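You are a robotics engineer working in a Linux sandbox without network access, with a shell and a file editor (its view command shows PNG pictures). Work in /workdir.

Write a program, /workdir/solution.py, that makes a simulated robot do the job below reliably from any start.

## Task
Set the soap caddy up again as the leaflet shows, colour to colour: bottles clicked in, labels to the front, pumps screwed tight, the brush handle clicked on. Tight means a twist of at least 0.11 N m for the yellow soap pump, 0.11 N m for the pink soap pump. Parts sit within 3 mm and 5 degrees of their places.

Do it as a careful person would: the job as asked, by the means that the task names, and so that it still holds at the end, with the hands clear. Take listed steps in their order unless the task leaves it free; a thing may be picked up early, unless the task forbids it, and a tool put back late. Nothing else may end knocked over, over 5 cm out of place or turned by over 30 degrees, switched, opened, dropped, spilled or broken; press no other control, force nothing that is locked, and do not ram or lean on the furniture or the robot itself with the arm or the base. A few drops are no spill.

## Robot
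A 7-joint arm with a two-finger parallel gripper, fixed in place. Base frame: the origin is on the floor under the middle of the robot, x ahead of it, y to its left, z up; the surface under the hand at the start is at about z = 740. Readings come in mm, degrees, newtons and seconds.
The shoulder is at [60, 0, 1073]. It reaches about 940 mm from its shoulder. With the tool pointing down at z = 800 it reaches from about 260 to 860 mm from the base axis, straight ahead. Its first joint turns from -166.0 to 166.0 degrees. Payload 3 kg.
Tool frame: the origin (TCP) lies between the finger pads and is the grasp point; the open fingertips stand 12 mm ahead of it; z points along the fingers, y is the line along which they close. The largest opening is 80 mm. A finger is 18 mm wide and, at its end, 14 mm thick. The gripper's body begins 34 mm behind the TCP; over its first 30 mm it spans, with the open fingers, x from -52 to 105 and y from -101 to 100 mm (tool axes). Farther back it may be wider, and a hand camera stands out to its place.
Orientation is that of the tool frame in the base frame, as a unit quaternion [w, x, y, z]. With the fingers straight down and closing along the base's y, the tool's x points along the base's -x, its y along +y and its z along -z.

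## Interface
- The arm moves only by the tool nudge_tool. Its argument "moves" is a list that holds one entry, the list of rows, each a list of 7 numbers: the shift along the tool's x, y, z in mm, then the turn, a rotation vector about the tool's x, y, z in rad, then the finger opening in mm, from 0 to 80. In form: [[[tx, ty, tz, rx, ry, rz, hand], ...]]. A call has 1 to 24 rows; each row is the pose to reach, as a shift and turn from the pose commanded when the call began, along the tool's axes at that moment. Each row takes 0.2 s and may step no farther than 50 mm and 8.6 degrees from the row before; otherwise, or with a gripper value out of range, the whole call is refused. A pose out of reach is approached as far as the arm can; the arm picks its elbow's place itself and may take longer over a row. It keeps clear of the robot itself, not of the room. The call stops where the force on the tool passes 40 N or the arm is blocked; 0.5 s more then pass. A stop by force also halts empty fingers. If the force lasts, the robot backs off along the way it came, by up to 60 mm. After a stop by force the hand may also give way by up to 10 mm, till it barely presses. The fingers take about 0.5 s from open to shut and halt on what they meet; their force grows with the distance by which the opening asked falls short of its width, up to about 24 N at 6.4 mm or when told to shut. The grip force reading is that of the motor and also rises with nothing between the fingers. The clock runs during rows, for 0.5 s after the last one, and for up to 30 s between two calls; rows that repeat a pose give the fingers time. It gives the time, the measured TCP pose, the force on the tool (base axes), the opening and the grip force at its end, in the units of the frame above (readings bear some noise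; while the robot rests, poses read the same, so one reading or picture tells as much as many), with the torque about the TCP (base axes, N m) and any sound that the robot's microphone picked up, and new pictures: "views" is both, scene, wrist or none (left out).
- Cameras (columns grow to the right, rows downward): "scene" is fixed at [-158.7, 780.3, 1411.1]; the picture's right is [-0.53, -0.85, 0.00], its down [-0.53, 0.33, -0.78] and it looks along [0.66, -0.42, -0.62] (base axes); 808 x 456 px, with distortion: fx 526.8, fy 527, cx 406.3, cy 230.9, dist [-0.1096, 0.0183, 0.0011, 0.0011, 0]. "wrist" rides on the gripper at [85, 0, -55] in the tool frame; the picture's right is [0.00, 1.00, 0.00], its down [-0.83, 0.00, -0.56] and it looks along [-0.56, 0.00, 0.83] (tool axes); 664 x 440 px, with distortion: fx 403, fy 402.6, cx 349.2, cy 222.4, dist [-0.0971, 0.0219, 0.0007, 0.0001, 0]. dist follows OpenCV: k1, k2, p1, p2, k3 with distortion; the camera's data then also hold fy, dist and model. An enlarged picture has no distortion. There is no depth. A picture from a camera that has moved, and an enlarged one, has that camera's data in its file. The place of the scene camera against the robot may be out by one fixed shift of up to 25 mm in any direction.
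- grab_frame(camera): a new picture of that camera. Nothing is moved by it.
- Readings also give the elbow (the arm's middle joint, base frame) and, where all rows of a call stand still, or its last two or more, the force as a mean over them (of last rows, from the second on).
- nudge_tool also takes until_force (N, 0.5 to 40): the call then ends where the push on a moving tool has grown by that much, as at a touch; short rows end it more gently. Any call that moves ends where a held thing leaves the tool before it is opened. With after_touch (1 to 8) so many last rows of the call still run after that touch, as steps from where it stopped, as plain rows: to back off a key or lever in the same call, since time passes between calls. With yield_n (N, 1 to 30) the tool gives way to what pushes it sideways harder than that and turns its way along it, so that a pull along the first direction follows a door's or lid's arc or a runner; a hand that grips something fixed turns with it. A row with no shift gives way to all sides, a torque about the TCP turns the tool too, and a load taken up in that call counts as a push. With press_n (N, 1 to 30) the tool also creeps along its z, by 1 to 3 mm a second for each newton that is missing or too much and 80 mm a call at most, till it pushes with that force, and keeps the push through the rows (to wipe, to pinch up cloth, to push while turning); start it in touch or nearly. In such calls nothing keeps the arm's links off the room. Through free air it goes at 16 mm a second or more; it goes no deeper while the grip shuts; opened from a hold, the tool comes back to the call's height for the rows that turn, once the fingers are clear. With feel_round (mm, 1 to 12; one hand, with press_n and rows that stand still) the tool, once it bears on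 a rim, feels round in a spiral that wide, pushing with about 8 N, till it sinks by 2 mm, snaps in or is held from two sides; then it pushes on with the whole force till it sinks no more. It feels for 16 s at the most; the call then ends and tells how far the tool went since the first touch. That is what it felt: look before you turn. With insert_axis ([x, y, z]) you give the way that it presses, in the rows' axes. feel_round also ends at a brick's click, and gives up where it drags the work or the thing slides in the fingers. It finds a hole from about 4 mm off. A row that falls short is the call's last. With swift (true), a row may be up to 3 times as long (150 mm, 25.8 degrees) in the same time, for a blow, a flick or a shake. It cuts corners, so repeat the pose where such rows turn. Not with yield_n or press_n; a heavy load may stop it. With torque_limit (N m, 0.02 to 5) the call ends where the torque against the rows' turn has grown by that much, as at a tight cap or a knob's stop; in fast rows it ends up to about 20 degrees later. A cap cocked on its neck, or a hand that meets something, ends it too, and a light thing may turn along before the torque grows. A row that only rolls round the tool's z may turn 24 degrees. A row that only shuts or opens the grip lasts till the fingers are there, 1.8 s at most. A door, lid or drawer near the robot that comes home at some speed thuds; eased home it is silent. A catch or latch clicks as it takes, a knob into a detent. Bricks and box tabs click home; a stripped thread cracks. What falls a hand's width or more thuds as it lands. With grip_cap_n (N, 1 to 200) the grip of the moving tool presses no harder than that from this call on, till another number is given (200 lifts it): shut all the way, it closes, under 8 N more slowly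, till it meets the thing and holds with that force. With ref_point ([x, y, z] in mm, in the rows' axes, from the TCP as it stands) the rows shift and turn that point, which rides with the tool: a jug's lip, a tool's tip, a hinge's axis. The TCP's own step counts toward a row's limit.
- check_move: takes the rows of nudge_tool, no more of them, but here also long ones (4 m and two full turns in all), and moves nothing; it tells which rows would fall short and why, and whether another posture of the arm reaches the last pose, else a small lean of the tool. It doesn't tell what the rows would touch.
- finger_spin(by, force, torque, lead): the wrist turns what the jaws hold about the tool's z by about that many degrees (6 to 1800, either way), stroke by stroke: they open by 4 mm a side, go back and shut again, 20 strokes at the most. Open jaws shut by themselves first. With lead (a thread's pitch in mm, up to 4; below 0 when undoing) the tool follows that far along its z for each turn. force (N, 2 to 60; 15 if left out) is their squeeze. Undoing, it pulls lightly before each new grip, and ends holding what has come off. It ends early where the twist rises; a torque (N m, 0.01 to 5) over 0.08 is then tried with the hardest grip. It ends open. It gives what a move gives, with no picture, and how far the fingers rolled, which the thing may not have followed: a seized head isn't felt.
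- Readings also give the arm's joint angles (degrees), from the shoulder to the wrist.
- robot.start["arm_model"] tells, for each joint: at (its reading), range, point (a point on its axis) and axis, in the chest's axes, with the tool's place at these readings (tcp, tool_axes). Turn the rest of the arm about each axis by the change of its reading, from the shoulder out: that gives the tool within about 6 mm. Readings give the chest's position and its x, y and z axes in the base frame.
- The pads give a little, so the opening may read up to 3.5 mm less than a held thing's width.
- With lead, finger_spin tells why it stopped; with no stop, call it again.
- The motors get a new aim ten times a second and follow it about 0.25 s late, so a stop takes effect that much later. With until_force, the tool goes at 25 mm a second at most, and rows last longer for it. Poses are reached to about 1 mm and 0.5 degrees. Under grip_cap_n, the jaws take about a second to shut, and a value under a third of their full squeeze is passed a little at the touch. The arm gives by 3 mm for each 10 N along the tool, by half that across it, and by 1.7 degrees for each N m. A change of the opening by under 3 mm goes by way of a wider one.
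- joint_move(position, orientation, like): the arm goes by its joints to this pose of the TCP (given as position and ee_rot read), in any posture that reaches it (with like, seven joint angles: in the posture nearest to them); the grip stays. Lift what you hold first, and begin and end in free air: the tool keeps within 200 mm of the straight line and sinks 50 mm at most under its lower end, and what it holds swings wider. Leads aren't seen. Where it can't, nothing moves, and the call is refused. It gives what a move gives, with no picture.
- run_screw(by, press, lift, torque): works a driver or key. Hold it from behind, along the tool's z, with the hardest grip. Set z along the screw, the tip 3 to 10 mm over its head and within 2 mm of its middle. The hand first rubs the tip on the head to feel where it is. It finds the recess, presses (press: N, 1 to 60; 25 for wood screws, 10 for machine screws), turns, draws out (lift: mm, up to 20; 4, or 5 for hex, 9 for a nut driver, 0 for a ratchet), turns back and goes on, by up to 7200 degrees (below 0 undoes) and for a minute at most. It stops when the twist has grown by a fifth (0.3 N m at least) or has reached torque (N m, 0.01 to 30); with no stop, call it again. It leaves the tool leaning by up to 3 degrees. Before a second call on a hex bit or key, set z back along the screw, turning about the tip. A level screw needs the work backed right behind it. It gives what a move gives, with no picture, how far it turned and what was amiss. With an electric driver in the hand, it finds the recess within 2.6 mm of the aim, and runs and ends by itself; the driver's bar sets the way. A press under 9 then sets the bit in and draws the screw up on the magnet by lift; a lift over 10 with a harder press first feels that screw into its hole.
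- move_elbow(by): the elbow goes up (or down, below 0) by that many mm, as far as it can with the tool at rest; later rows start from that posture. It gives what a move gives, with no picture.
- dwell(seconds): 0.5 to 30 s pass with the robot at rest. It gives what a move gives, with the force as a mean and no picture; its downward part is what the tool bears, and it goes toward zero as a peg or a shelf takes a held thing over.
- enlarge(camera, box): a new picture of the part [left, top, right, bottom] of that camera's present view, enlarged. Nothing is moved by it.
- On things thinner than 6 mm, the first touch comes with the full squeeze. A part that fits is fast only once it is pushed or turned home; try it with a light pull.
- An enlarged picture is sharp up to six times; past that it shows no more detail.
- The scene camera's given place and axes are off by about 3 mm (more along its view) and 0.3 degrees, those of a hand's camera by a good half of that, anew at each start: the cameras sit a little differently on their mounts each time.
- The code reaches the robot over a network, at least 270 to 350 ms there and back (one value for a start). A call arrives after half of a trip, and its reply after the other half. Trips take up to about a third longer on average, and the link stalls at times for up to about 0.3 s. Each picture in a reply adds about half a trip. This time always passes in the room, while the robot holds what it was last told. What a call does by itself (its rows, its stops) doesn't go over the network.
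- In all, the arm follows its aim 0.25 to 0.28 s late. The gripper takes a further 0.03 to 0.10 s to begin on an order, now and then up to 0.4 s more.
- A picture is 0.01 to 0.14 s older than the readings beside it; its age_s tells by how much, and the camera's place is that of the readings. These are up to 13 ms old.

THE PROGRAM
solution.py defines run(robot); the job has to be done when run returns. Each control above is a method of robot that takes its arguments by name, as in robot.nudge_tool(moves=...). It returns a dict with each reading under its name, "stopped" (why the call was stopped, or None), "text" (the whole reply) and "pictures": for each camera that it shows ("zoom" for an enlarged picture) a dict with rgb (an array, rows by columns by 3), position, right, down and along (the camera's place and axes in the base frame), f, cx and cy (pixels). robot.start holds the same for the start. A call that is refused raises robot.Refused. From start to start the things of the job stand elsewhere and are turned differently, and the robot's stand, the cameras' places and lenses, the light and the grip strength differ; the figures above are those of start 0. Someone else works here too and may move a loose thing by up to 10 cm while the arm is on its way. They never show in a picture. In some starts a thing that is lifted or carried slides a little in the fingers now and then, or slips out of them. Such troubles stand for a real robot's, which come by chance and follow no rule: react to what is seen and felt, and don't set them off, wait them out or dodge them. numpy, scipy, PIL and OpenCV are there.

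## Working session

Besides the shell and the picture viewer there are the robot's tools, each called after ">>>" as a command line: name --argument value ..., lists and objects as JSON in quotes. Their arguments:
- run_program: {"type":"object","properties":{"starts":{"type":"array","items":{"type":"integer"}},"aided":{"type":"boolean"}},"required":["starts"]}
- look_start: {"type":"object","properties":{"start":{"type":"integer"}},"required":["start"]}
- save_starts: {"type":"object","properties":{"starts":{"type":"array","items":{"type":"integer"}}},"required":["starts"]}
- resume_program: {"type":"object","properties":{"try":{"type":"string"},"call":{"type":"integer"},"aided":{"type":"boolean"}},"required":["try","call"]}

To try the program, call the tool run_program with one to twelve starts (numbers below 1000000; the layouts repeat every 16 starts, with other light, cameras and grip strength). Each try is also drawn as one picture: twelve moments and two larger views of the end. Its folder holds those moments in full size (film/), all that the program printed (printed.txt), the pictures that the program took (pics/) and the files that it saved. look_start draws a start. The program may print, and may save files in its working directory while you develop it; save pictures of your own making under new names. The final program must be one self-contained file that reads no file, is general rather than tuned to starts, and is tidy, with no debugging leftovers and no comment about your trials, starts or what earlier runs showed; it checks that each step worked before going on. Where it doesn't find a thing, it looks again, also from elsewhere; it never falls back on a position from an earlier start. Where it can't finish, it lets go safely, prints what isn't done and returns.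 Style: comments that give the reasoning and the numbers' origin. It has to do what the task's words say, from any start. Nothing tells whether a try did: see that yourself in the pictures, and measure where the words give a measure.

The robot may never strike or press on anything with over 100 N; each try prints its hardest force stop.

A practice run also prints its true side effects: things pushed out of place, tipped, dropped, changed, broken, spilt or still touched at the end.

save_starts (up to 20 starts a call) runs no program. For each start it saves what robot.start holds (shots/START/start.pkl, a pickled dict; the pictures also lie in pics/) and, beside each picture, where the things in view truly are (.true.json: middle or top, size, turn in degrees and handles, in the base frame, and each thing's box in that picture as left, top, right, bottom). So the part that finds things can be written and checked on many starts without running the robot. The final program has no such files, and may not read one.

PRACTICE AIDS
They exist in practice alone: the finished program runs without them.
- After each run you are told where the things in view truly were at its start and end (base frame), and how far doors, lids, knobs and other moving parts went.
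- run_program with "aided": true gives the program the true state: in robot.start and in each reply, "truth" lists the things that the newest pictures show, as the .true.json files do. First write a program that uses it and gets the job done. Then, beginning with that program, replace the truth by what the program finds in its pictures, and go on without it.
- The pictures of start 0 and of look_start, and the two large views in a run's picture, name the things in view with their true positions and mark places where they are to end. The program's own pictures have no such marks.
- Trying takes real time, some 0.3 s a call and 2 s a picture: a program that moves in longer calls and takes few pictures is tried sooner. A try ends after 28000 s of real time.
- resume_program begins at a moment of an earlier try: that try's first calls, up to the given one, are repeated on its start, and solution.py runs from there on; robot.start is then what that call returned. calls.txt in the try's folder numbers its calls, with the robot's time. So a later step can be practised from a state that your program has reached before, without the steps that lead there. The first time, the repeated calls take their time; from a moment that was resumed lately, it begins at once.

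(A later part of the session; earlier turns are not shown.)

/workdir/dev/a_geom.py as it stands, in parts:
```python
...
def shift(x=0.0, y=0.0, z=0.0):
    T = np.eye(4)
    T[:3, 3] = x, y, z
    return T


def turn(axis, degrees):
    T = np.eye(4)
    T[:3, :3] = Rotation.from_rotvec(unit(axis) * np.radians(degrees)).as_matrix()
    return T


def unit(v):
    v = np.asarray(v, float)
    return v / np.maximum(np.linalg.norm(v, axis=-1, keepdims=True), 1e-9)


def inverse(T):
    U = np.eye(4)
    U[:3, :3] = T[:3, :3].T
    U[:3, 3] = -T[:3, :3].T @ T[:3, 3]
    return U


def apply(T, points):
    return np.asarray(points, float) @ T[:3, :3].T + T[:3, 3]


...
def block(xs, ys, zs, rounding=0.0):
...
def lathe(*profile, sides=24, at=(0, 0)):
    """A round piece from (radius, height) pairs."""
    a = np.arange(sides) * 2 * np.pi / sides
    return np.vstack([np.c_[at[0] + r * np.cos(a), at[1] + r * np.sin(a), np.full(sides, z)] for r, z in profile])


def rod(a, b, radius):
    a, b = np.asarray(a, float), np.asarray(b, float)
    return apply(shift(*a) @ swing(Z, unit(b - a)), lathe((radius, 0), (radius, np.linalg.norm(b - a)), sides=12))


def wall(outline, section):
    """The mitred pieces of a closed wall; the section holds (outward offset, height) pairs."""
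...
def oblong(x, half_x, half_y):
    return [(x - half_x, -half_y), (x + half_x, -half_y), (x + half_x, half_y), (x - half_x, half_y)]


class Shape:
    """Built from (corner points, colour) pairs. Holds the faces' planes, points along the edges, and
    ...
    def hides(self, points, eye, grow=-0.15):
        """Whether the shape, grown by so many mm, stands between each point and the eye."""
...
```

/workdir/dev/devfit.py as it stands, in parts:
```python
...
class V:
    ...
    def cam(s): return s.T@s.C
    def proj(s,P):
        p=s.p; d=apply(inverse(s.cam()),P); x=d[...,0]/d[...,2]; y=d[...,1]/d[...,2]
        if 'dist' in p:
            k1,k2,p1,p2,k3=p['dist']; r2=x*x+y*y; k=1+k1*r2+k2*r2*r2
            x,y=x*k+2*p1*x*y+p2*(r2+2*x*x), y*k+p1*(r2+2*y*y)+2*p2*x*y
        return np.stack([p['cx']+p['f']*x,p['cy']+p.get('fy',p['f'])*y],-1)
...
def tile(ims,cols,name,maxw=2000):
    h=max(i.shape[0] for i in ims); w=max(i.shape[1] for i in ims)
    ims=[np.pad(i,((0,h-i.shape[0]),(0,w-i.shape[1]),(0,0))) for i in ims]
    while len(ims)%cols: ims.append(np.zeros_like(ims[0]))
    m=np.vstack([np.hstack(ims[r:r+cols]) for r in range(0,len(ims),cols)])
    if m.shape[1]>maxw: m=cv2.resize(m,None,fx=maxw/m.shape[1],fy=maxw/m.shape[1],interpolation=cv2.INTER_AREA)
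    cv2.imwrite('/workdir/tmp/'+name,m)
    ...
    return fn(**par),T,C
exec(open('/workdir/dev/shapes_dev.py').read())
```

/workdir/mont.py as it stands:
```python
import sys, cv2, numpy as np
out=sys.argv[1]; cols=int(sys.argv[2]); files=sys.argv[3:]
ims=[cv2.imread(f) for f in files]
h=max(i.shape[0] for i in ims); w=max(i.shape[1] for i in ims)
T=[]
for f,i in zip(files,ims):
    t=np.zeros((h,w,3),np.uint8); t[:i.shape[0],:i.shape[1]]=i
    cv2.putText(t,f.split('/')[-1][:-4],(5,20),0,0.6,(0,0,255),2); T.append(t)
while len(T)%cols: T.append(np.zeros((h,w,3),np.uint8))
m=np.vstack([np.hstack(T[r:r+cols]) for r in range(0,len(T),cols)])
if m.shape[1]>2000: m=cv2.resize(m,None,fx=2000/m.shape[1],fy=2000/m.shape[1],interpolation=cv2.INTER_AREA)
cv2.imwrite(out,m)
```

```bash
cd /workdir; python mont.py tmp/all_scene.png 3 $(for i in 0 1 2 3 4 5 6 7 8; do ls shots/$i/pics/*scene.png; done); ls shots/0/pics; cat shots/0/pics/000_scene.true.json | head -80; cat dev/e13.py dev/e14.py
```

```text
000_scene.json
000_scene.png
000_scene.true.json
000_wrist.json
000_wrist.png
000_wrist.true.json
{"time_s": 0.0, "things": [{"name": "soap caddy", "centre": [565.0, 379.0, 760.0], "size": [310.0, 100.0, 40.0], "yaw": -144.0, "tilt": 0, "foot_top_z": [740.0, 780.0], "box": [305, 191, 465, 266]}, {"name": "sponge rack", "centre": [469.0, 534.0, 763.0], "size": [76.0, 46.0, 46.0], "yaw": 162.0, "tilt": 0, "foot_top_z": [740.0, 786.0], "box": [320, 259, 350, 306]}, {"name": "scouring sponge", "centre": [546.0, 200.0, 768.0], "size": [74.0, 27.0, 56.0], "yaw": -149.0, "tilt": 0, "foot_top_z": [740.0, 796.0], "box": [444, 180, 482, 216]}, {"name": "brush head", "centre": [332.0, 747.0, 763.0], "size": [42.0, 42.0, 47.0], "yaw": -2.0, "tilt": 0, "foot_top_z": [740.0, 787.0], "box": [228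, 376, 261, 413]}, {"name": "dish soap bottle", "centre": [336.0, 571.0, 796.0], "size": [54.0, 54.0, 112.0], "yaw": 39.0, "tilt": 0, "foot_top_z": [740.0, 852.0], "box": [325, 293, 373, 364]}, {"name": "yellow soap pump", "centre": [734.0, 341.0, 811.0], "size": [34.0, 54.0, 118.0], "yaw": -70.0, "tilt": 0, "foot_top_z": [752.0, 870.0], "box": [347, 132, 369, 176]}, {"name": "hand soap bottle", "centre": [405.0, 610.0, 796.0], "size": [54.0, 54.0, 112.0], "yaw": 44.0, "tilt": 0, "foot_top_z": [740.0, 852.0], "box": [283, 275, 330, 344]}, {"name": "pink soap pump", "centre": [752.0, 289.0, 811.0], "size": [34.0, 54.0, 118.0], "yaw": -70.0, "tilt": 0, "foot_top_z": [752.0, 870.0], "box": [364, 122, 386, 171]}, {"name": "brush handle", "centre": [781.0, 241.0, 806.0], "size": [25.0, 25.0, 116.0], "yaw": -70.0, "tilt": 0, "foot_top_z": [748.0, 864.0], "box": [382, 116, 394, 165]}, {"name": "drying stand", "centre": [762.0, 293.0, 781.0], "size": [170.0, 70.0, 82.0], "yaw": -70.0, "tilt": 0, "foot_top_z": [740.0, 822.0], "box": [338, 129, 408, 196]}]}def run(robot):
    a=B(robot); a.hand=0
    a.N('pre',[[0,0,0,0,0,-np.radians(112*k/6),0] for k in range(1,7)])
    c=np.array([562.8,274,0])
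    a.move(down(c+[0,0,886],160),step=10); a.move(down(c+[0,0,870],160),step=2,until_force=4); a.show('touch')
    a.T('pink soap pump','hand soap bottle')
    a.Z(2)
    for s in range(7):
        r=a.N('turn',[[0,0,1.35*k/12,0,0,np.radians(15*k),0] for k in range(1,13)],torque_limit=0.15)
        a.T('pink soap pump')
        if r['stopped']: break
        a.Z(0,80,1)
        a.N('back',[[0,0,0,0,0,-np.radians(20*k),80] for k in range(1,10)])
        a.Z(0,0,1)
    for k in range(8):
        r=a.N('fine',[[0,0,0,0,0,np.radians(0.7),0]]*3)
        q=[robot.dwell(seconds=0.5)['wrist_torque'][2] for i in range(4)]; print(q)
        if np.mean(q)>0.28: break
    a.T('pink soap pump','hand soap bottle')
    a.Z(0,80,1); a.Z(-45); a.Z(-45)
    a.T('pink soap pump','hand soap bottle')
    # handle
    h=np.array([817.6,198.8,0]); 
    a.move(down([562,274,1020],48)); a.hand=45; a.move(down(h+[0,0,1000],-42)); a.move(down(h+[0,0,845],-42),step=30); a.show('at handle'); a.grab('wrist','handle open')
    a.Z(0,0,1); a.N('lift',[[0,0,-10*k,0,0,0,0] for k in range(1,12)]); a.T('brush handle'); a.grab('wrist','handle held')
    q=np.array([559.07,336.84,0])
    a.move(down(h+[0,0,1040],-42)); a.move(down(q+[0,0,1040],93)); a.move(down(q+[0,0,905],93),step=30); a.show('over'); a.T('brush handle','brush head'); a.grab('wrist','handle over'); a.zoom('wrist',q+[0,0,800],50,'handle over')
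    a.save()
def run(robot):
    a=B(robot); a.hand=0
    a.Z(3)
    for k in range(24):
        r=a.Z(1)
        if r['mean force'][2]>25 or 'snap' in r['text']: break
    a.T('brush handle','brush head')
    a.Z(0,45,1); a.Z(0,0,1)
    for k in range(8):
        r=a.Z(-1.5)
    a.T('brush handle','brush head')
    a.Z(8); a.Z(2); a.Z(2); a.Z(0,45,1); a.Z(-45); a.T('brush handle','brush head')
    a.grab('wrist','done'); a.zoom('wrist',np.array([559,337,820]),70,'done'); a.zoom('scene',np.array([559,337,820]),120,'done')
```

View /workdir/tmp/all_scene.png

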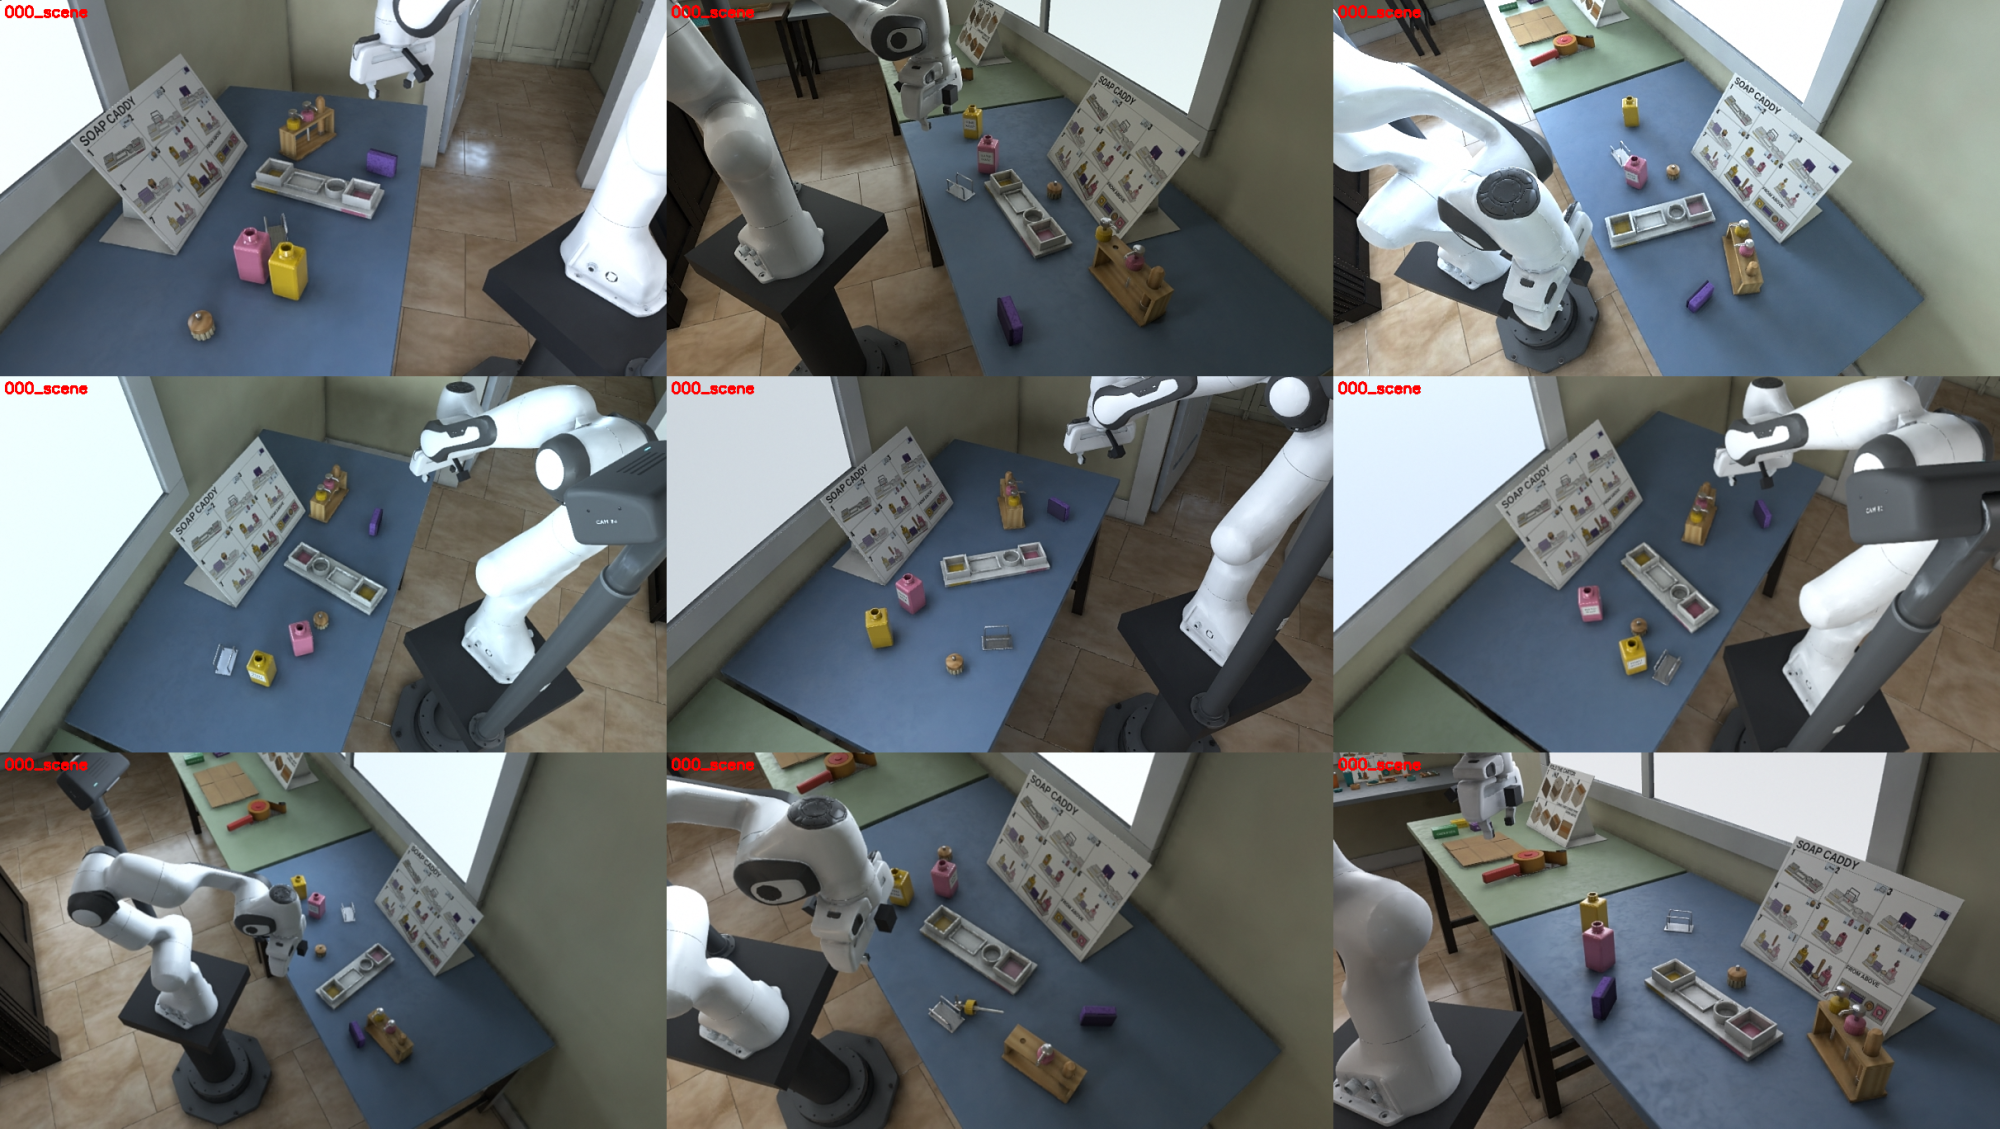

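```bash
cd /workdir; python mont.py tmp/all_scene2.png 3 $(for i in 9 10 11 12 13 14 15; do ls shots/$i/pics/*scene.png; done) shots/1/pics/000_wrist.png shots/7/pics/000_wrist.png; python - <<'E'
import json,pickle,numpy as np
for i in range(16):
    s=pickle.load(open(f'shots/{i}/start.pkl','rb'))
    t={}
    for c in ('scene','wrist'):
        for th in json.load(open(f'shots/{i}/pics/000_{c}.true.json'))['things']: t[th['name']]=th
    print(i,'cam',np.round(s['pictures']['scene']['position']),'f',round(s['pictures']['scene']['f']),s['pictures']['scene']['rgb'].shape,'w',s['pictures']['wrist']['rgb'].shape,round(s['pictures']['wrist']['f']),'tcp',s['position'],s['chest position'] if 'chest position' in s else '')
    print('    ',' | '.join('%s %d %d y%d%s'%(k.split()[0][:4]+k.split()[-1][:3],v['centre'][0],v['centre'][1],v['yaw'],' t%d'%v['tilt'] if v['tilt'] else '') for k,v in t.items()))
print(s.keys()); print(s['arm_model'])
E
```

```text
0 cam [-159.  780. 1411.] f 527 (456, 808, 3) w (440, 664, 3) 403 tcp [518.3, 211.4, 990.8] [0.1, 0.0, 1073.1]
     soapcad 565 379 y-144 | sponrac 469 534 y162 | scouspo 546 200 y-149 | brushea 332 747 y-2 | dishbot 336 571 y39 | yellpum 734 341 y-70 | handbot 405 610 y44 | pinkpum 752 289 y-70 | brushan 781 241 y-70 | dryista 762 293 y-70
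1 cam [ 754. -344. 1413.] f 460 (456, 808, 3) w (440, 664, 3) 403 tcp [268.9, 350.4, 981.2] [-0.1, -0.1, 1072.9]
     soapcad 495 372 y-41 | sponrac 301 379 y-15 | scouspo 596 45 y133 | brushea 542 479 y162 | dishbot 182 681 y8 | yellpum 719 277 y57 t3 | handbot 321 516 y12 | pinkpum 778 221 y-38 | brushan 828 195 y-38
2 cam [ 639. -216. 1607.] f 400 (456, 808, 3) w (440, 664, 3) 403 tcp [413.4, -61.0, 1006.8] [-0.0, 0.0, 1073.0]
     soapcad 494 249 y32 | sponrac 299 452 y139 | scouspo 656 50 y59 | brushea 487 425 y10 | dishbot 276 627 y-70 | yellpum 713 225 y-69 | handbot 383 370 y-11 | pinkpum 733 173 y-69 | brushan 762 125 y-69
3 cam [-301.  653. 1926.] f 567 (456, 808, 3) w (440, 664, 3) 403 tcp [466.4, -40.7, 987.3] [-0.0, 0.0, 1073.1]
     soapcad 414 318 y30 | sponrac 292 698 y146 | scouspo 541 111 y138 | brushea 292 418 y-149 | dishbot 212 619 y-135 | yellpum 661 239 y-51 | handbot 248 494 y-10 | pinkpum 695 196 y-51 | brushan 737 160 y-51 | dryista 703 203 y-51
4 cam [-477.  803. 1735.] f 567 (456, 808, 3) w (440, 664, 3) 403 tcp [489.3, 159.1, 1030.2] [-0.0, -0.0, 1073.1]
     soapcad 452 476 y-97 | sponrac 192 563 y74 | scouspo 608 196 y24 | brushea 157 685 y-61 | dishbot 302 837 y83 | yellpum 620 340 y-13 | handbot 389 736 y-150 | pinkpum 673 328 y-13 | brushan 729 326 y-13 | dryista 676 338 y-13
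5 cam [-363.  484. 1857.] f 567 (456, 808, 3) w (440, 664, 3) 403 tcp [496.7, 69.3, 998.7] [-0.1, -0.0, 1073.0]
     soapcad 379 319 y-152 | sponrac 133 377 y-42 | scouspo 567 -29 y3 | brushea 259 424 y-50 | dishbot 168 455 y-84 | yellpum 539 186 y-31 | handbot 341 538 y-96 | pinkpum 586 157 y-31 | brushan 639 138 y-31 | dryista 592 166 y-31
6 cam [ 761. -617. 2223.] f 567 (456, 808, 3) w (440, 664, 3) 403 tcp [393.3, 116.9, 1035.7] [-0.0, 0.0, 1072.9]
     soapcad 560 293 y60 | sponrac 449 567 y118 | scouspo 631 57 y130 | brushea 404 352 y95 | dishbot 226 604 y-55 | yellpum 683 103 y-34 | handbot 327 536 y-10 | pinkpum 728 73 y-34 | brushan 779 50 y-34 | dryista 734 81 y-34
7 cam [ 696. -234. 1648.] f 496 (456, 808, 3) w (440, 664, 3) 403 tcp [392.5, 120.4, 1030.0] [0.0, -0.0, 1073.0]
     soapcad 531 301 y-26 | sponrac 501 105 y-28 | scouspo 846 161 y-171 | brushea 364 602 y0 | dishbot 286 427 y-6 | yellpum 573 134 y84 t101 | handbot 401 480 y79 | pinkpum 733 19 y-26 | brushan 787 5 y-26 | dryista 737 29 y-26
8 cam [ 565. -483. 1359.] f 567 (456, 808, 3) w (440, 664, 3) 403 tcp [78.7, 403.4, 1072.4] [0.1, -0.2, 1073.0]
     soapcad 536 285 y-42 | sponrac 431 622 y-3 | scouspo 325 257 y-95 | brushea 590 389 y98 | dishbot 215 566 y164 | yellpum 762 212 y-71 | handbot 272 412 y-113 | pinkpum 780 160 y-71 | brushan 808 112 y-71
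9 cam [  16.  552. 1615.] f 484 (456, 808, 3) w (440, 664, 3) 403 tcp [465.0, -43.5, 1038.4] [0.1, -0.2, 1073.0]
     soapcad 607 467 y-35 | sponrac 367 482 y149 | scouspo 541 241 y29 | brushea 322 582 y85 | dishbot 368 718 y61 | yellpum 788 266 y-26 | handbot 403 629 y-111 | pinkpum 837 242 y-26 | brushan 891 227 y-26
10 cam [ 740. -257. 1478.] f 456 (456, 808, 3) w (440, 664, 3) 403 tcp [93.0, 416.4, 1005.4] [-0.0, 0.0, 1073.1]
     soapcad 539 383 y-160 | sponrac 237 569 y-121 | scouspo 475 140 y-40 | brushea 279 351 y-29 | dishbot 264 755 y-64 | yellpum 618 202 y-72 | handbot 378 500 y-179 | pinkpum 635 150 y-72 | brushan 662 101 y-72
11 cam [ 985. -190. 1484.] f 433 (456, 808, 3) w (440, 664, 3) 403 tcp [422.1, 239.4, 992.1] [0.1, 0.0, 1073.1]
     soapcad 606 410 y-37 | sponrac 209 587 y171 | scouspo 599 253 y-52 | brushea 397 442 y102 | dishbot 407 780 y77 | yellpum 728 148 y-57 | handbot 507 622 y96 | pinkpum 758 102 y-57 | brushan 796 62 y-57 | dryista 766 108 y-57
12 cam [ 513. -242. 1655.] f 500 (456, 808, 3) w (440, 664, 3) 403 tcp [325.9, 359.4, 1091.8] [0.0, -0.0, 1073.1]
     soapcad 556 387 y-87 | sponrac 289 603 y130 | scouspo 459 211 y-76 | brushea 235 478 y141 | dishbot 390 778 y-171 | yellpum 729 265 y-42 | handbot 409 541 y-51 | pinkpum 770 228 y-42 | brushan 818 199 y-42
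13 cam [ 396. -362. 1507.] f 549 (456, 808, 3) w (440, 664, 3) 403 tcp [205.8, 446.7, 1072.0] [-0.1, -0.1, 1073.0]
     soapcad 447 355 y-139 | sponrac 59 546 y66 | scouspo 429 133 y-72 | brushea 119 439 y91 | dishbot 390 627 y-65 | yellpum 635 320 y-72 | handbot 438 520 y114 | pinkpum 653 267 y-72 | brushan 680 218 y-72
14 cam [ 760. -219. 1556.] f 451 (456, 808, 3) w (440, 664, 3) 403 tcp [217.3, 444.2, 1034.6] [0.1, 0.3, 1073.0]
     soapcad 563 352 y-34 | sponrac 309 403 y-153 | scouspo 597 21 y-51 | brushea 449 233 y83 | dishbot 277 533 y-128 | yellpum 778 254 y-72 | handbot 422 587 y119 | pinkpum 795 201 y-72 | brushan 821 152 y-72
15 cam [ -90.  438. 1603.] f 528 (456, 808, 3) w (440, 664, 3) 403 tcp [393.1, 86.3, 1087.6] [0.1, 0.1, 1073.0]
     soapcad 492 341 y-39 | sponrac 214 457 y-44 | scouspo 608 72 y-120 | brushea 359 263 y-164 | dishbot 313 618 y-166 | yellpum 773 288 y-39 | handbot 327 507 y-30 | pinkpum 815 253 y-39 | brushan 864 226 y-39
dict_keys(['stopped', 'text', 't', 'position', 'ee_rot', 'force', 'wrist_torque', 'grip_width', 'grip_force', 'joint angles', 'elbow', 'chest position', 'chest axes', 'pictures', 'arm_model'])
{'at': [16.68, -37.88, -1.94, 151.51, -1.31, 66.38, 15.66], 'range': [[-164.0, 164.0], [-99.0, 99.0], [-164.0, 164.0], [6.0, 174.0], [-164.0, 164.0], [-33.0, 179.0], [-209.0, 119.0]], 'point': [[60.0, 0.0, 0.0], [60.0, 0.0, 0.0], [-125.9, -55.7, 249.4], [-62.7, -39.7, 300.0], [308.3, 62.4, 221.7], [308.3, 62.4, 221.7], [393.0, 86.2, 114.6]], 'axis': [[0.0, 0.0, 1.0], [-0.2871, 0.9579, 0.0], [-0.5882, -0.1763, 0.7893], [-0.2613, 0.965, 0.0208], [0.8821, 0.2474, -0.4009], [-0.2701, 0.9628, -0.0001], [-0.0002, -0.0001, -1.0]], 'slides': [False, False, False, False, False, False, False], 'tcp': [393.0, 86.2, 14.6], 'tool_axes': [[-1.0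, -0.0001, 0.0002], [-0.0001, 1.0, -0.0001], [-0.0002, -0.0001, -1.0]]}
```

View /workdir/tmp/all_scene2.png

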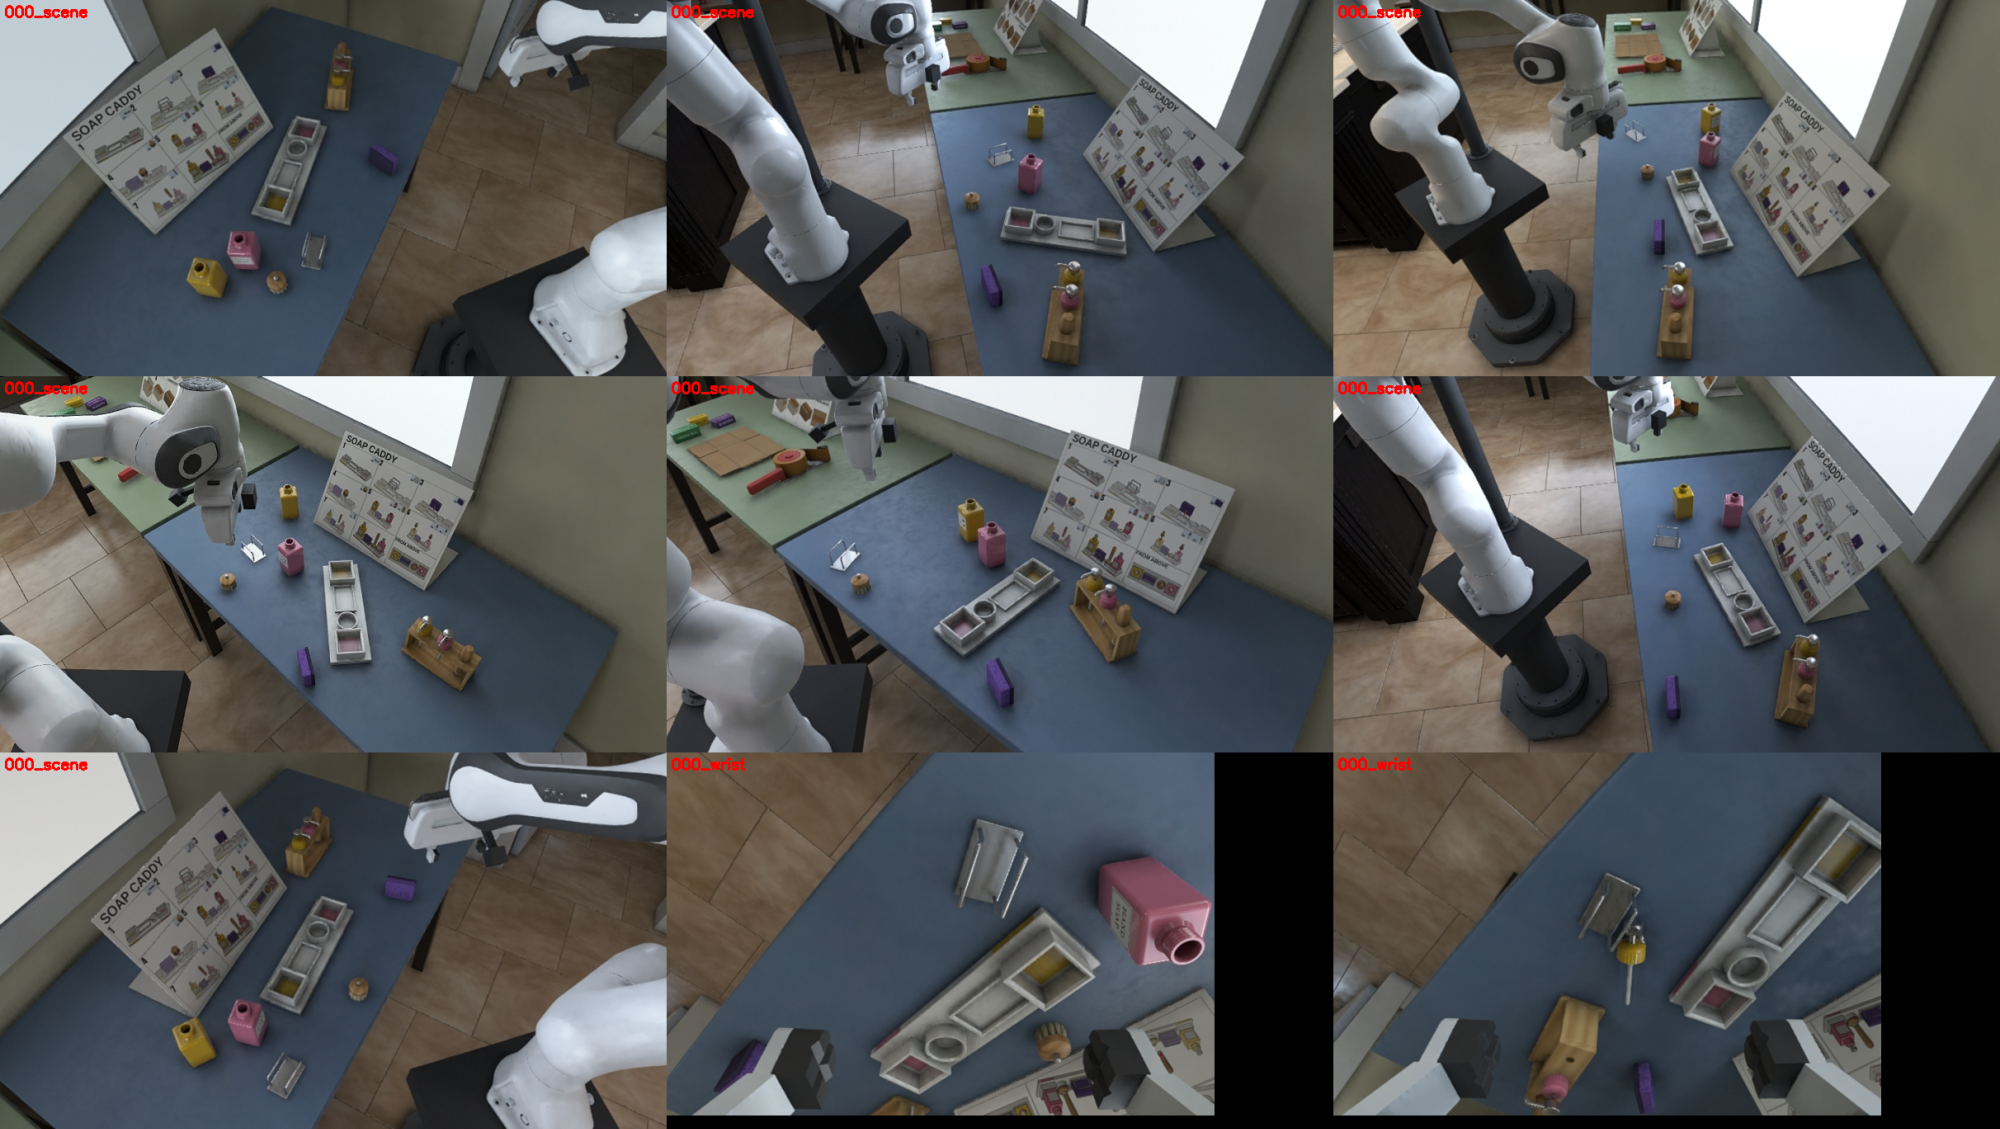

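```bash
cd /workdir; export OMP_NUM_THREADS=1 OPENBLAS_NUM_THREADS=1; cat > tmp/t1.py <<'E'
exec(open('/workdir/dev/devfit.py').read())
import glob
pics=pickle.load(open(glob.glob('/workdir/runs/004*/pics.pkl')[0],'rb')); C=pickle.load(open('/workdir/dev/C12.pkl','rb'))
print(len(pics),[ (i,p['kind'],p['tag']) for i,p in enumerate(pics)])
print(type(C))
def face(v,T,o,a,b,na,nb,s=3):
    u,w=np.meshgrid(np.arange(na*s)/s,np.arange(nb*s)/s)
    P=apply(T,np.array(o)+u[...,None]*np.array(a)+w[...,None]*np.array(b)); uv=v.proj(P).astype(np.float32)
    im=cv2.remap(v.p['rgb'][...,::-1].copy(),uv[...,0],uv[...,1],cv2.INTER_LINEAR)
    im[::10*s,::3]=(0,255,0); im[::3,::10*s]=(0,255,0); return im
ims=[]
for name,T in (('pink',shift(409,541,740)@turn(Z,-51)),('yel',shift(390,778,740)@turn(Z,-171))):
    best=[]
    for p in pics:
        v=V(p); 
        if p['kind']!='scene' and 'scene' not in p['tag']: v.C=C if isinstance(C,np.ndarray) else np.eye(4)
        e=apply(inverse(T),v.cam()[:3,3])-[0,-27,50]; uv=v.proj(apply(T,[0,-27,50])); H,W=p['rgb'].shape[:2]
        if 20<uv[0]<W-20 and 20<uv[1]<H-20: best.append((-unit(e)[1]*p['f']/np.linalg.norm(e),v))
    best.sort(key=lambda t:-t[0]); ims+=[face(v,T,(-30,-27,100),(1,0,0),(0,0,-1),60,100) for _,v in best[:2]]
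T=shift(556,387,740)@turn(Z,-87); best=[]
for p in pics:
    v=V(p)
    if p['kind']!='scene' and 'scene' not in p['tag']: v.C=C
    e=apply(inverse(T),v.cam()[:3,3])-[0,-50,10]; uv=v.proj(apply(T,[0,-50,10])); H,W=p['rgb'].shape[:2]
    if 20<uv[0]<W-20 and 20<uv[1]<H-20: best.append((-unit(e)[1]*p['f']/np.linalg.norm(e),v))
best.sort(key=lambda t:-t[0]); a=np.hstack(ims); b=face(best[0][1],T,(-160,-50,40),(1,0,0),(0,0,-1),320,50)
tile([a,b],1,'t1.png')
E
python tmp/t1.py; python mont.py tmp/t2.png 2 $(ls runs/023*/pics/* | grep png | sed -n 9,12p)
```

```text
52 [(0, 'scene', ''), (1, 'wrist', ''), (2, 'wrist', 'caddy'), (3, 'zoom', 'caddy:wrist'), (4, 'wrist', 'caddyL'), (5, 'zoom', 'caddyL:wrist'), (6, 'wrist', 'caddyR'), (7, 'zoom', 'caddyR:wrist'), (8, 'wrist', 'caddyL'), (9, 'zoom', 'caddyL:wrist'), (10, 'wrist', 'caddyR'), (11, 'zoom', 'caddyR:wrist'), (12, 'wrist', 'caddyR'), (13, 'zoom', 'caddyR:wrist'), (14, 'wrist', 'caddyL'), (15, 'zoom', 'caddyL:wrist'), (16, 'wrist', 'sponge rack'), (17, 'zoom', 'sponge rack:wrist'), (18, 'wrist', 'sponge rack'), (19, 'zoom', 'sponge rack:wrist'), (20, 'wrist', 'sponge rack'), (21, 'zoom', 'sponge rack:wrist'), (22, 'wrist', 'scouring sponge'), (23, 'zoom', 'scouring sponge:wrist'), (24, 'wrist', 'scouring sponge'), (25, 'zoom', 'scouring sponge:wrist'), (26, 'wrist', 'scouring sponge'), (27, 'zoom', 'scouring sponge:wrist'), (28, 'wrist', 'brush head'), (29, 'zoom', 'brush head:wrist'), (30, 'wrist', 'brush head'), (31, 'zoom', 'brush head:wrist'), (32, 'wrist', 'brush head'), (33, 'zoom', 'brush head:wrist'), (34, 'wrist', 'dish soap bottle'), (35, 'zoom', 'dish soap bottle:wrist'), (36, 'wrist', 'dish soap bottle'), (37, 'zoom', 'dish soap bottle:wrist'), (38, 'wrist', 'dish soap bottle'), (39, 'zoom', 'dish soap bottle:wrist'),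 (40, 'wrist', 'hand soap bottle'), (41, 'zoom', 'hand soap bottle:wrist'), (42, 'wrist', 'hand soap bottle'), (43, 'zoom', 'hand soap bottle:wrist'), (44, 'wrist', 'hand soap bottle'), (45, 'zoom', 'hand soap bottle:wrist'), (46, 'wrist', 'pink soap pump'), (47, 'zoom', 'pink soap pump:wrist'), (48, 'wrist', 'pink soap pump'), (49, 'zoom', 'pink soap pump:wrist'), (50, 'wrist', 'pink soap pump'), (51, 'zoom', 'pink soap pump:wrist')]
<class 'numpy.ndarray'>
```

View /workdir/tmp/t1.png

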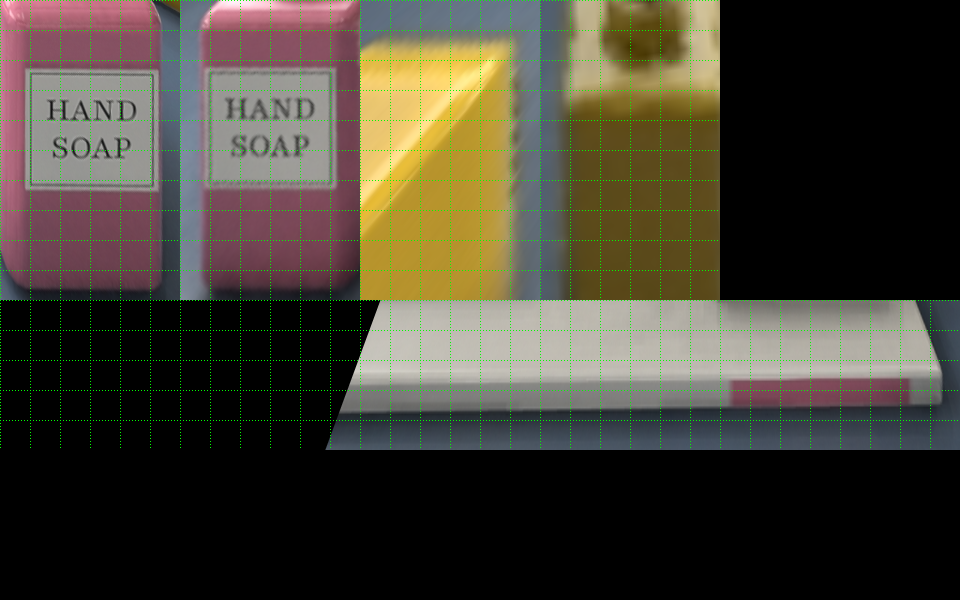

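```bash
cd /workdir; export OMP_NUM_THREADS=1 OPENBLAS_NUM_THREADS=1; cat > dev/b_things.py <<'E'


# ---------------------------------------------------------------------------
# The things, as measured in pictures. Each has its origin in the middle of its
# foot and z up; its front (colour strips, label, spout, purple side) is at -y.
# ---------------------------------------------------------------------------

GREY, WOOD, YELLOW, PINK, PURPLE, DARK = range(6)
FLOOR = 14.0                                   # the caddy's floor, on which all parts stand
SOCKET = {YELLOW: -113.0, PINK: 113.0}         # places along the caddy
TRAY, CUP = -31.0, 50.0
RACK_PLATE = 4.0
SHELF = 82.0                                   # the drying stand's top, on which the collars rest
STAND_PLACES = [shift(-55, 0, SHELF), shift(0, 0, SHELF), shift(55, 0, 8)]
COLLAR_LOOSE, COLLAR_TIGHT = 106.0, 98.0       # a pump's collar over its bottle's foot
STUD_SEAT = 36.0                               # the handle's foot over the brush head's


def painted(colour, *pieces):
    return [(piece, colour) for piece in pieces]


def caddy_pieces():
    def rim(outline, thickness, top, chamfer):
        return wall(outline, [(0, FLOOR - 1), (thickness, FLOOR - 1), (thickness, top), (chamfer, top),
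                              (0, top - chamfer)])

    pieces = painted(GREY, block((-155, 155), (-50, 50), (2, FLOOR), 1.8), *rim(oblong(TRAY, 39, 23), 5, 22, 2),
                     *rim(lathe((22.2, 0), at=(CUP, 0))[:, :2], 4, 34, 2))
    for colour, x in SOCKET.items():
        pieces += painted(GREY, *rim(oblong(x, 28, 28), 6, 40, 3.3))
        pieces += painted(colour, block((x - 22, x + 22), (-22, 22), (FLOOR - 1, FLOOR + 0.3)),
                          block((x - 30, x + 30), (-50.3, -49), (4, 12)))
    return pieces


def stand_pieces():
    return painted(WOOD, block((-85, 85), (-35, 35), (0, 7.5), 1.5), block((-85, 85), (-25, 25), (74.3, SHELF)),
                   block((-85, -77.2), (-25, 25), (7, 75)), block((77.2, 85), (-25, 25), (7, 75)))


def leaflet_pieces():
    return painted(GREY, apply(turn(X, -29.5), block((-211, 211), (0, 3), (0, 304))),
                   block((-200, 200), (5, 190), (0, 3)))


def rack_pieces():
    pieces = [block((-37.5, 37.5), (-21.8, 21.8), (0, 3.6), 1)]
    for side in (-1, 1):
        pieces.append(rod((-28.5, side * 20.5, 43.5), (28.5, side * 20.5, 43.5), 2))
        for end in (-1, 1):
            knee = (end * 30, side * 17, 33.6)
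            pieces += [rod((end * 30, side * 17, 3), knee, 2), rod(knee, (end * 28.5, side * 20.5, 43.5), 2)]
    return painted(GREY, *pieces)


def sponge_pieces():
    return [(block((-37, 37), (-13.5, 6.6), (0, 56), 3.5), PURPLE), (block((-37, 37), (6.6, 13.7), (0, 56), 2.4), DARK)]


def head_pieces():
    return [(lathe((20.7, 0), (17.4, 20)), WOOD), (lathe((21, 20), (21, 30.4), (8, 36), sides=32), WOOD),
            (lathe((4.5, 35), (4.5, 45.5), (3, 47), sides=16), GREY)]


def bottle_pieces(colour):
    return painted(colour, block((-27, 27), (-27, 27), (0, 93.4), 5), lathe((15, 93), (12.3, 99)),
                   lathe((12.3, 94), (12.3, 112))) + [(block((-22, 22), (-27.3, -26), (36, 76)), GREY)]


def pump_pieces(colour):
    """The origin is at the collar's lower rim."""
    return [(lathe((17, 0), (17, 17.9), (13.5, 20.8), sides=32), colour)] + painted(
        GREY, lathe((4, 20), (4, 36), sides=16), lathe((11.4, 35), (11.4, 46), (6.9, 47.8)),
        rod((0, -8, 42.6), (0, -29.3, 42.6), 2.6), rod((0, -29.3, 42.6), (0, -35.1, 36.1), 2.6),
        lathe((2.9, -70), (2.9, 1), sides=12))


def handle_pieces():
    return [(lathe((9.7, 0), (9.7, 13.5)), GREY),
            (lathe((10.1, 13.5), (11.5, 50), (12.6, 100), (12.2, 108.6), (7.8, 116)), WOOD)]
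E
cat > tmp/t2.py <<'E'
exec(open('/workdir/dev/devfit.py').read().split("exec(open('/workdir/dev/shapes_dev")[0])
exec(open('/workdir/dev/b_things.py').read())
import json, matplotlib; matplotlib.use('Agg'); import matplotlib.pyplot as plt
S={'soap caddy':Shape(caddy_pieces()),'sponge rack':Shape(rack_pieces()),'scouring sponge':Shape(sponge_pieces()),'brush head':Shape(head_pieces()),'dish soap bottle':Shape(bottle_pieces(YELLOW)),'hand soap bottle':Shape(bottle_pieces(PINK)),'drying stand':Shape(stand_pieces())}
D={}; rng=np.random.default_rng(0)
for i in range(16):
    s=pickle.load(open(f'shots/{i}/start.pkl','rb')); v=V(s['pictures']['wrist']); H,W=v.img.shape[:2]
    tr=json.load(open(f'shots/{i}/pics/000_wrist.true.json'))['things']
    r=v.img.reshape(-1,3)+4; ch=np.log(r[:,[0,2]]/r[:,[1]]); tb=(ch[:,1]-ch[:,0]>0.2)&(ch[:,0]<0); t=np.median(r[tb],0); tc=np.log(t[[0,2]]/t[1])
    w=V(s['pictures']['scene']).img.reshape(-1,3)+4; c2=np.log(w[:,[0,2]]/w[:,[1]]); t2=np.median(w[(c2[:,1]-c2[:,0]>0.25)&(c2[:,0]<0)],0)
    print(i,'wrist table',t,tc,'scene',t2,np.log(t2[[0,2]]/t2[1]))
    D.setdefault('table',[]).append(np.c_[ch[tb]-tc,np.log(r[tb].sum(1)/t.sum())][rng.choice(tb.sum(),300)])
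    for th in tr:
        if th['name'] not in S: continue
        sh=S[th['name']]; T=shift(*th['centre'][:2],740)@turn(Z,th['yaw']); e=apply(inverse(T),v.T[:3,3])
        ok=((sh.skin_normal*unit(e-sh.skin)).sum(1)>0.4)&~sh.hides(sh.skin+0.5*sh.skin_normal,e); uv=v.proj(apply(T,sh.skin)); ok&=(uv[:,0]>5)&(uv[:,0]<W-5)&(uv[:,1]>5)&(uv[:,1]<H*0.7)
        for c in set(sh.skin_colour[ok]):
            q=uv[ok&(sh.skin_colour==c)].round().astype(int); q=q[rng.choice(len(q),min(len(q),250))]; r=v.img[q[:,1],q[:,0]]+4
            D.setdefault(th['name']+str(c),[]).append(np.c_[np.log(r[:,[0,2]]/r[:,[1]])-tc,np.log(r.sum(1)/t.sum())])
fig,ax=plt.subplots(1,2,figsize=(20,10)); cm=plt.get_cmap('tab20')
for n,(k,d) in enumerate(D.items()):
    d=np.vstack(d); ax[0].scatter(d[:,0],d[:,1],s=2,color=cm(n),label=k); ax[1].scatter(d[:,0]-d[:,1],d[:,2],s=2,color=cm(n))
    print('%-20s'%k,len(d),np.percentile(d,[15,50,85],axis=0).T.round(2).tolist())
ax[0].legend(markerscale=6); ax[0].grid(); plt.tight_layout(); plt.savefig('tmp/t2.png',dpi=80)
E
python tmp/t2.py
```

```text
Traceback (most recent call last):
  File "/workdir/tmp/t2.py", line 3, in <module>
    import json, matplotlib; matplotlib.use('Agg'); import matplotlib.pyplot as plt
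    ^^^^^^^^^^^^^^^^^^^^^^^
ModuleNotFoundError: No module named 'matplotlib'
```

View /workdir/tmp/t2.png

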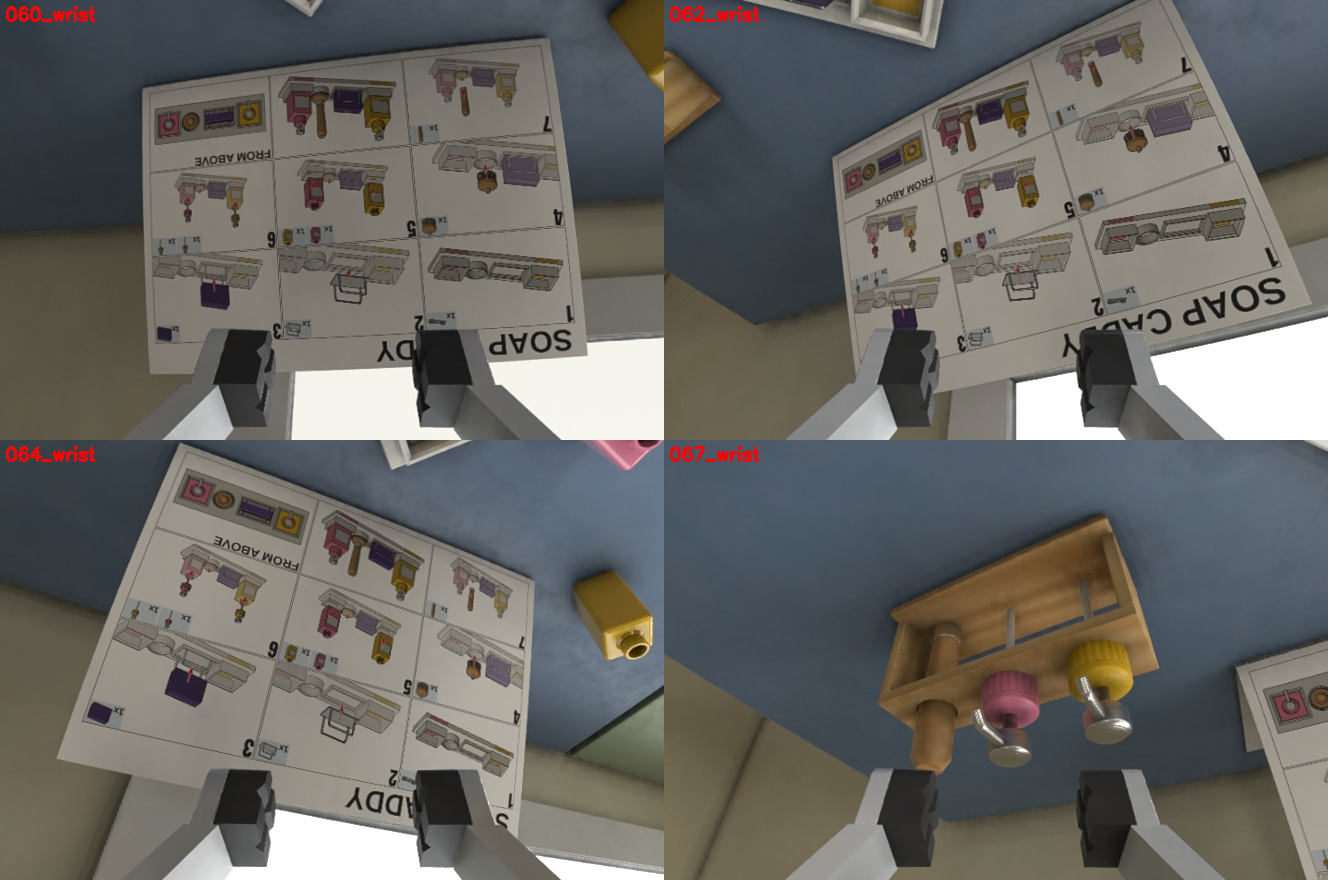

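```bash
cd /workdir; export OMP_NUM_THREADS=1 OPENBLAS_NUM_THREADS=1; python - <<'E'
s=open('tmp/t2.py').read()
s=s.replace("import json, matplotlib; matplotlib.use('Agg'); import matplotlib.pyplot as plt","import json")
s=s.split("fig,ax=")[0]+'''
im=np.full((800,800,3),255,np.uint8)
for g in np.arange(-2,2,0.5): cv2.line(im,(int(250+g*400),0),(int(250+g*400),800),(220,220,220)); cv2.line(im,(0,int(200-g*300)),(800,int(200-g*300)),(220,220,220))
cols={'table':(200,100,0),'0':(120,120,120),'1':(0,90,200),'2':(0,200,200),'3':(180,0,255),'4':(150,0,90),'5':(0,0,0)}
for n,(k,d) in enumerate(D.items()):
    d=np.vstack(d); c=cols.get(k,cols.get(k[-1])); c=(0,170,0) if 'rack' in k else c
    for p in d: cv2.circle(im,(int(250+p[0]*400),int(200-p[1]*300)),1,c,-1)
    print('%-20s'%k,len(d),np.percentile(d,[15,50,85],axis=0).T.astype(float).round(2).tolist())
cv2.imwrite('tmp/t3.png',im)
'''
open('tmp/t2.py','w').write(s)
E
python tmp/t2.py
```

```text
0 wrist table [ 69.33  84.35 101.74] [-0.2   0.19] scene [ 71.19  86.58 106.47] [-0.2   0.21]
1 wrist table [66.73 79.28 93.25] [-0.17  0.16] scene [60.83 71.85 81.1 ] [-0.17  0.12]
2 wrist table [ 69.45  85.46 103.97] [-0.21  0.2 ] scene [ 89.83 112.62 138.01] [-0.23  0.2 ]
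3 wrist table [70.16 84.52 98.06] [-0.19  0.15] scene [ 70.43  92.46 115.72] [-0.27  0.22]
4 wrist table [ 74.27  93.12 117.87] [-0.23  0.24] scene [ 75.86  94.13 117.58] [-0.22  0.22]
5 wrist table [69.49 82.57 97.16] [-0.17  0.16] scene [ 68.63  83.44 100.72] [-0.2   0.19]
6 wrist table [61.7  78.49 98.98] [-0.24  0.23] scene [57.81 72.11 87.44] [-0.22  0.19]
7 wrist table [58.99 71.81 85.05] [-0.2   0.17] scene [60.39 71.6  83.37] [-0.17  0.15]
8 wrist table [116.82 135.77 161.13] [-0.15  0.17] scene [ 86.24 100.79 121.16] [-0.16  0.18]
9 wrist table [66.21 78.49 94.82] [-0.17  0.19] scene [53.81 66.25 80.12] [-0.21  0.19]
10 wrist table [ 86.88 108.48 135.46] [-0.22  0.22] scene [59.88 70.51 84.06] [-0.16  0.18]
11 wrist table [ 91.77 108.48 128.06] [-0.17  0.17] scene [ 73.29  87.58 103.06] [-0.18  0.16]
12 wrist table [ 93.85 108.76 125.58] [-0.15  0.14] scene [ 72.43  85.84 101.65] [-0.17  0.17]
13 wrist table [ 74.65  90.6  114.72] [-0.19  0.24] scene [67.06 80.   97.75] [-0.18  0.2 ]
14 wrist table [ 88.36 106.37 133.53] [-0.19  0.23] scene [59.17 71.15 87.54] [-0.18  0.21]
15 wrist table [ 67.96  84.43 104.81] [-0.22  0.22] scene [56.44 67.13 81.21] [-0.17  0.19]
table                4800 [[-0.01, 0.0, 0.03], [-0.03, -0.0, 0.02], [-0.18, 0.0, 0.14]]
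soap caddy0          2756 [[0.15, 0.17, 0.19], [-0.21, -0.19, -0.17], [-0.07, 0.34, 0.61]]
soap caddy2          831 [[0.22, 0.33, 0.36], [-1.06, -0.75, -0.33], [-0.45, -0.11, 0.23]]
soap caddy3          758 [[0.33, 0.55, 0.64], [-0.13, -0.05, -0.03], [-0.23, -0.06, 0.18]]
scouring sponge4     1649 [[0.4, 0.43, 0.45], [0.38, 0.42, 0.46], [-0.39, -0.0, 0.17]]
scouring sponge5     935 [[0.12, 0.26, 0.29], [0.11, 0.19, 0.24], [-1.04, -0.74, -0.34]]
drying stand1        1083 [[0.36, 0.42, 0.46], [-0.69, -0.6, -0.52], [-0.45, -0.09, 0.08]]
sponge rack0         1206 [[0.12, 0.16, 0.21], [-0.24, -0.17, -0.11], [-0.2, 0.18, 0.83]]
hand soap bottle0    237 [[0.16, 0.16, 0.21], [-0.17, -0.17, -0.15], [0.21, 0.33, 0.43]]
hand soap bottle3    1250 [[0.51, 0.66, 0.71], [-0.03, 0.01, 0.04], [-0.19, 0.04, 0.29]]
brush head0          42 [[0.2, 0.31, 0.37], [-0.47, -0.35, -0.18], [-0.26, -0.01, 0.63]]
brush head1          691 [[0.21, 0.38, 0.42], [-0.56, -0.47, -0.32], [-0.35, 0.05, 0.34]]
dish soap bottle2    774 [[0.31, 0.37, 0.39], [-1.39, -0.93, -0.63], [-0.41, -0.16, 0.33]]
dish soap bottle0    120 [[0.17, 0.17, 0.23], [-0.37, -0.2, -0.19], [0.24, 0.41, 0.51]]
```

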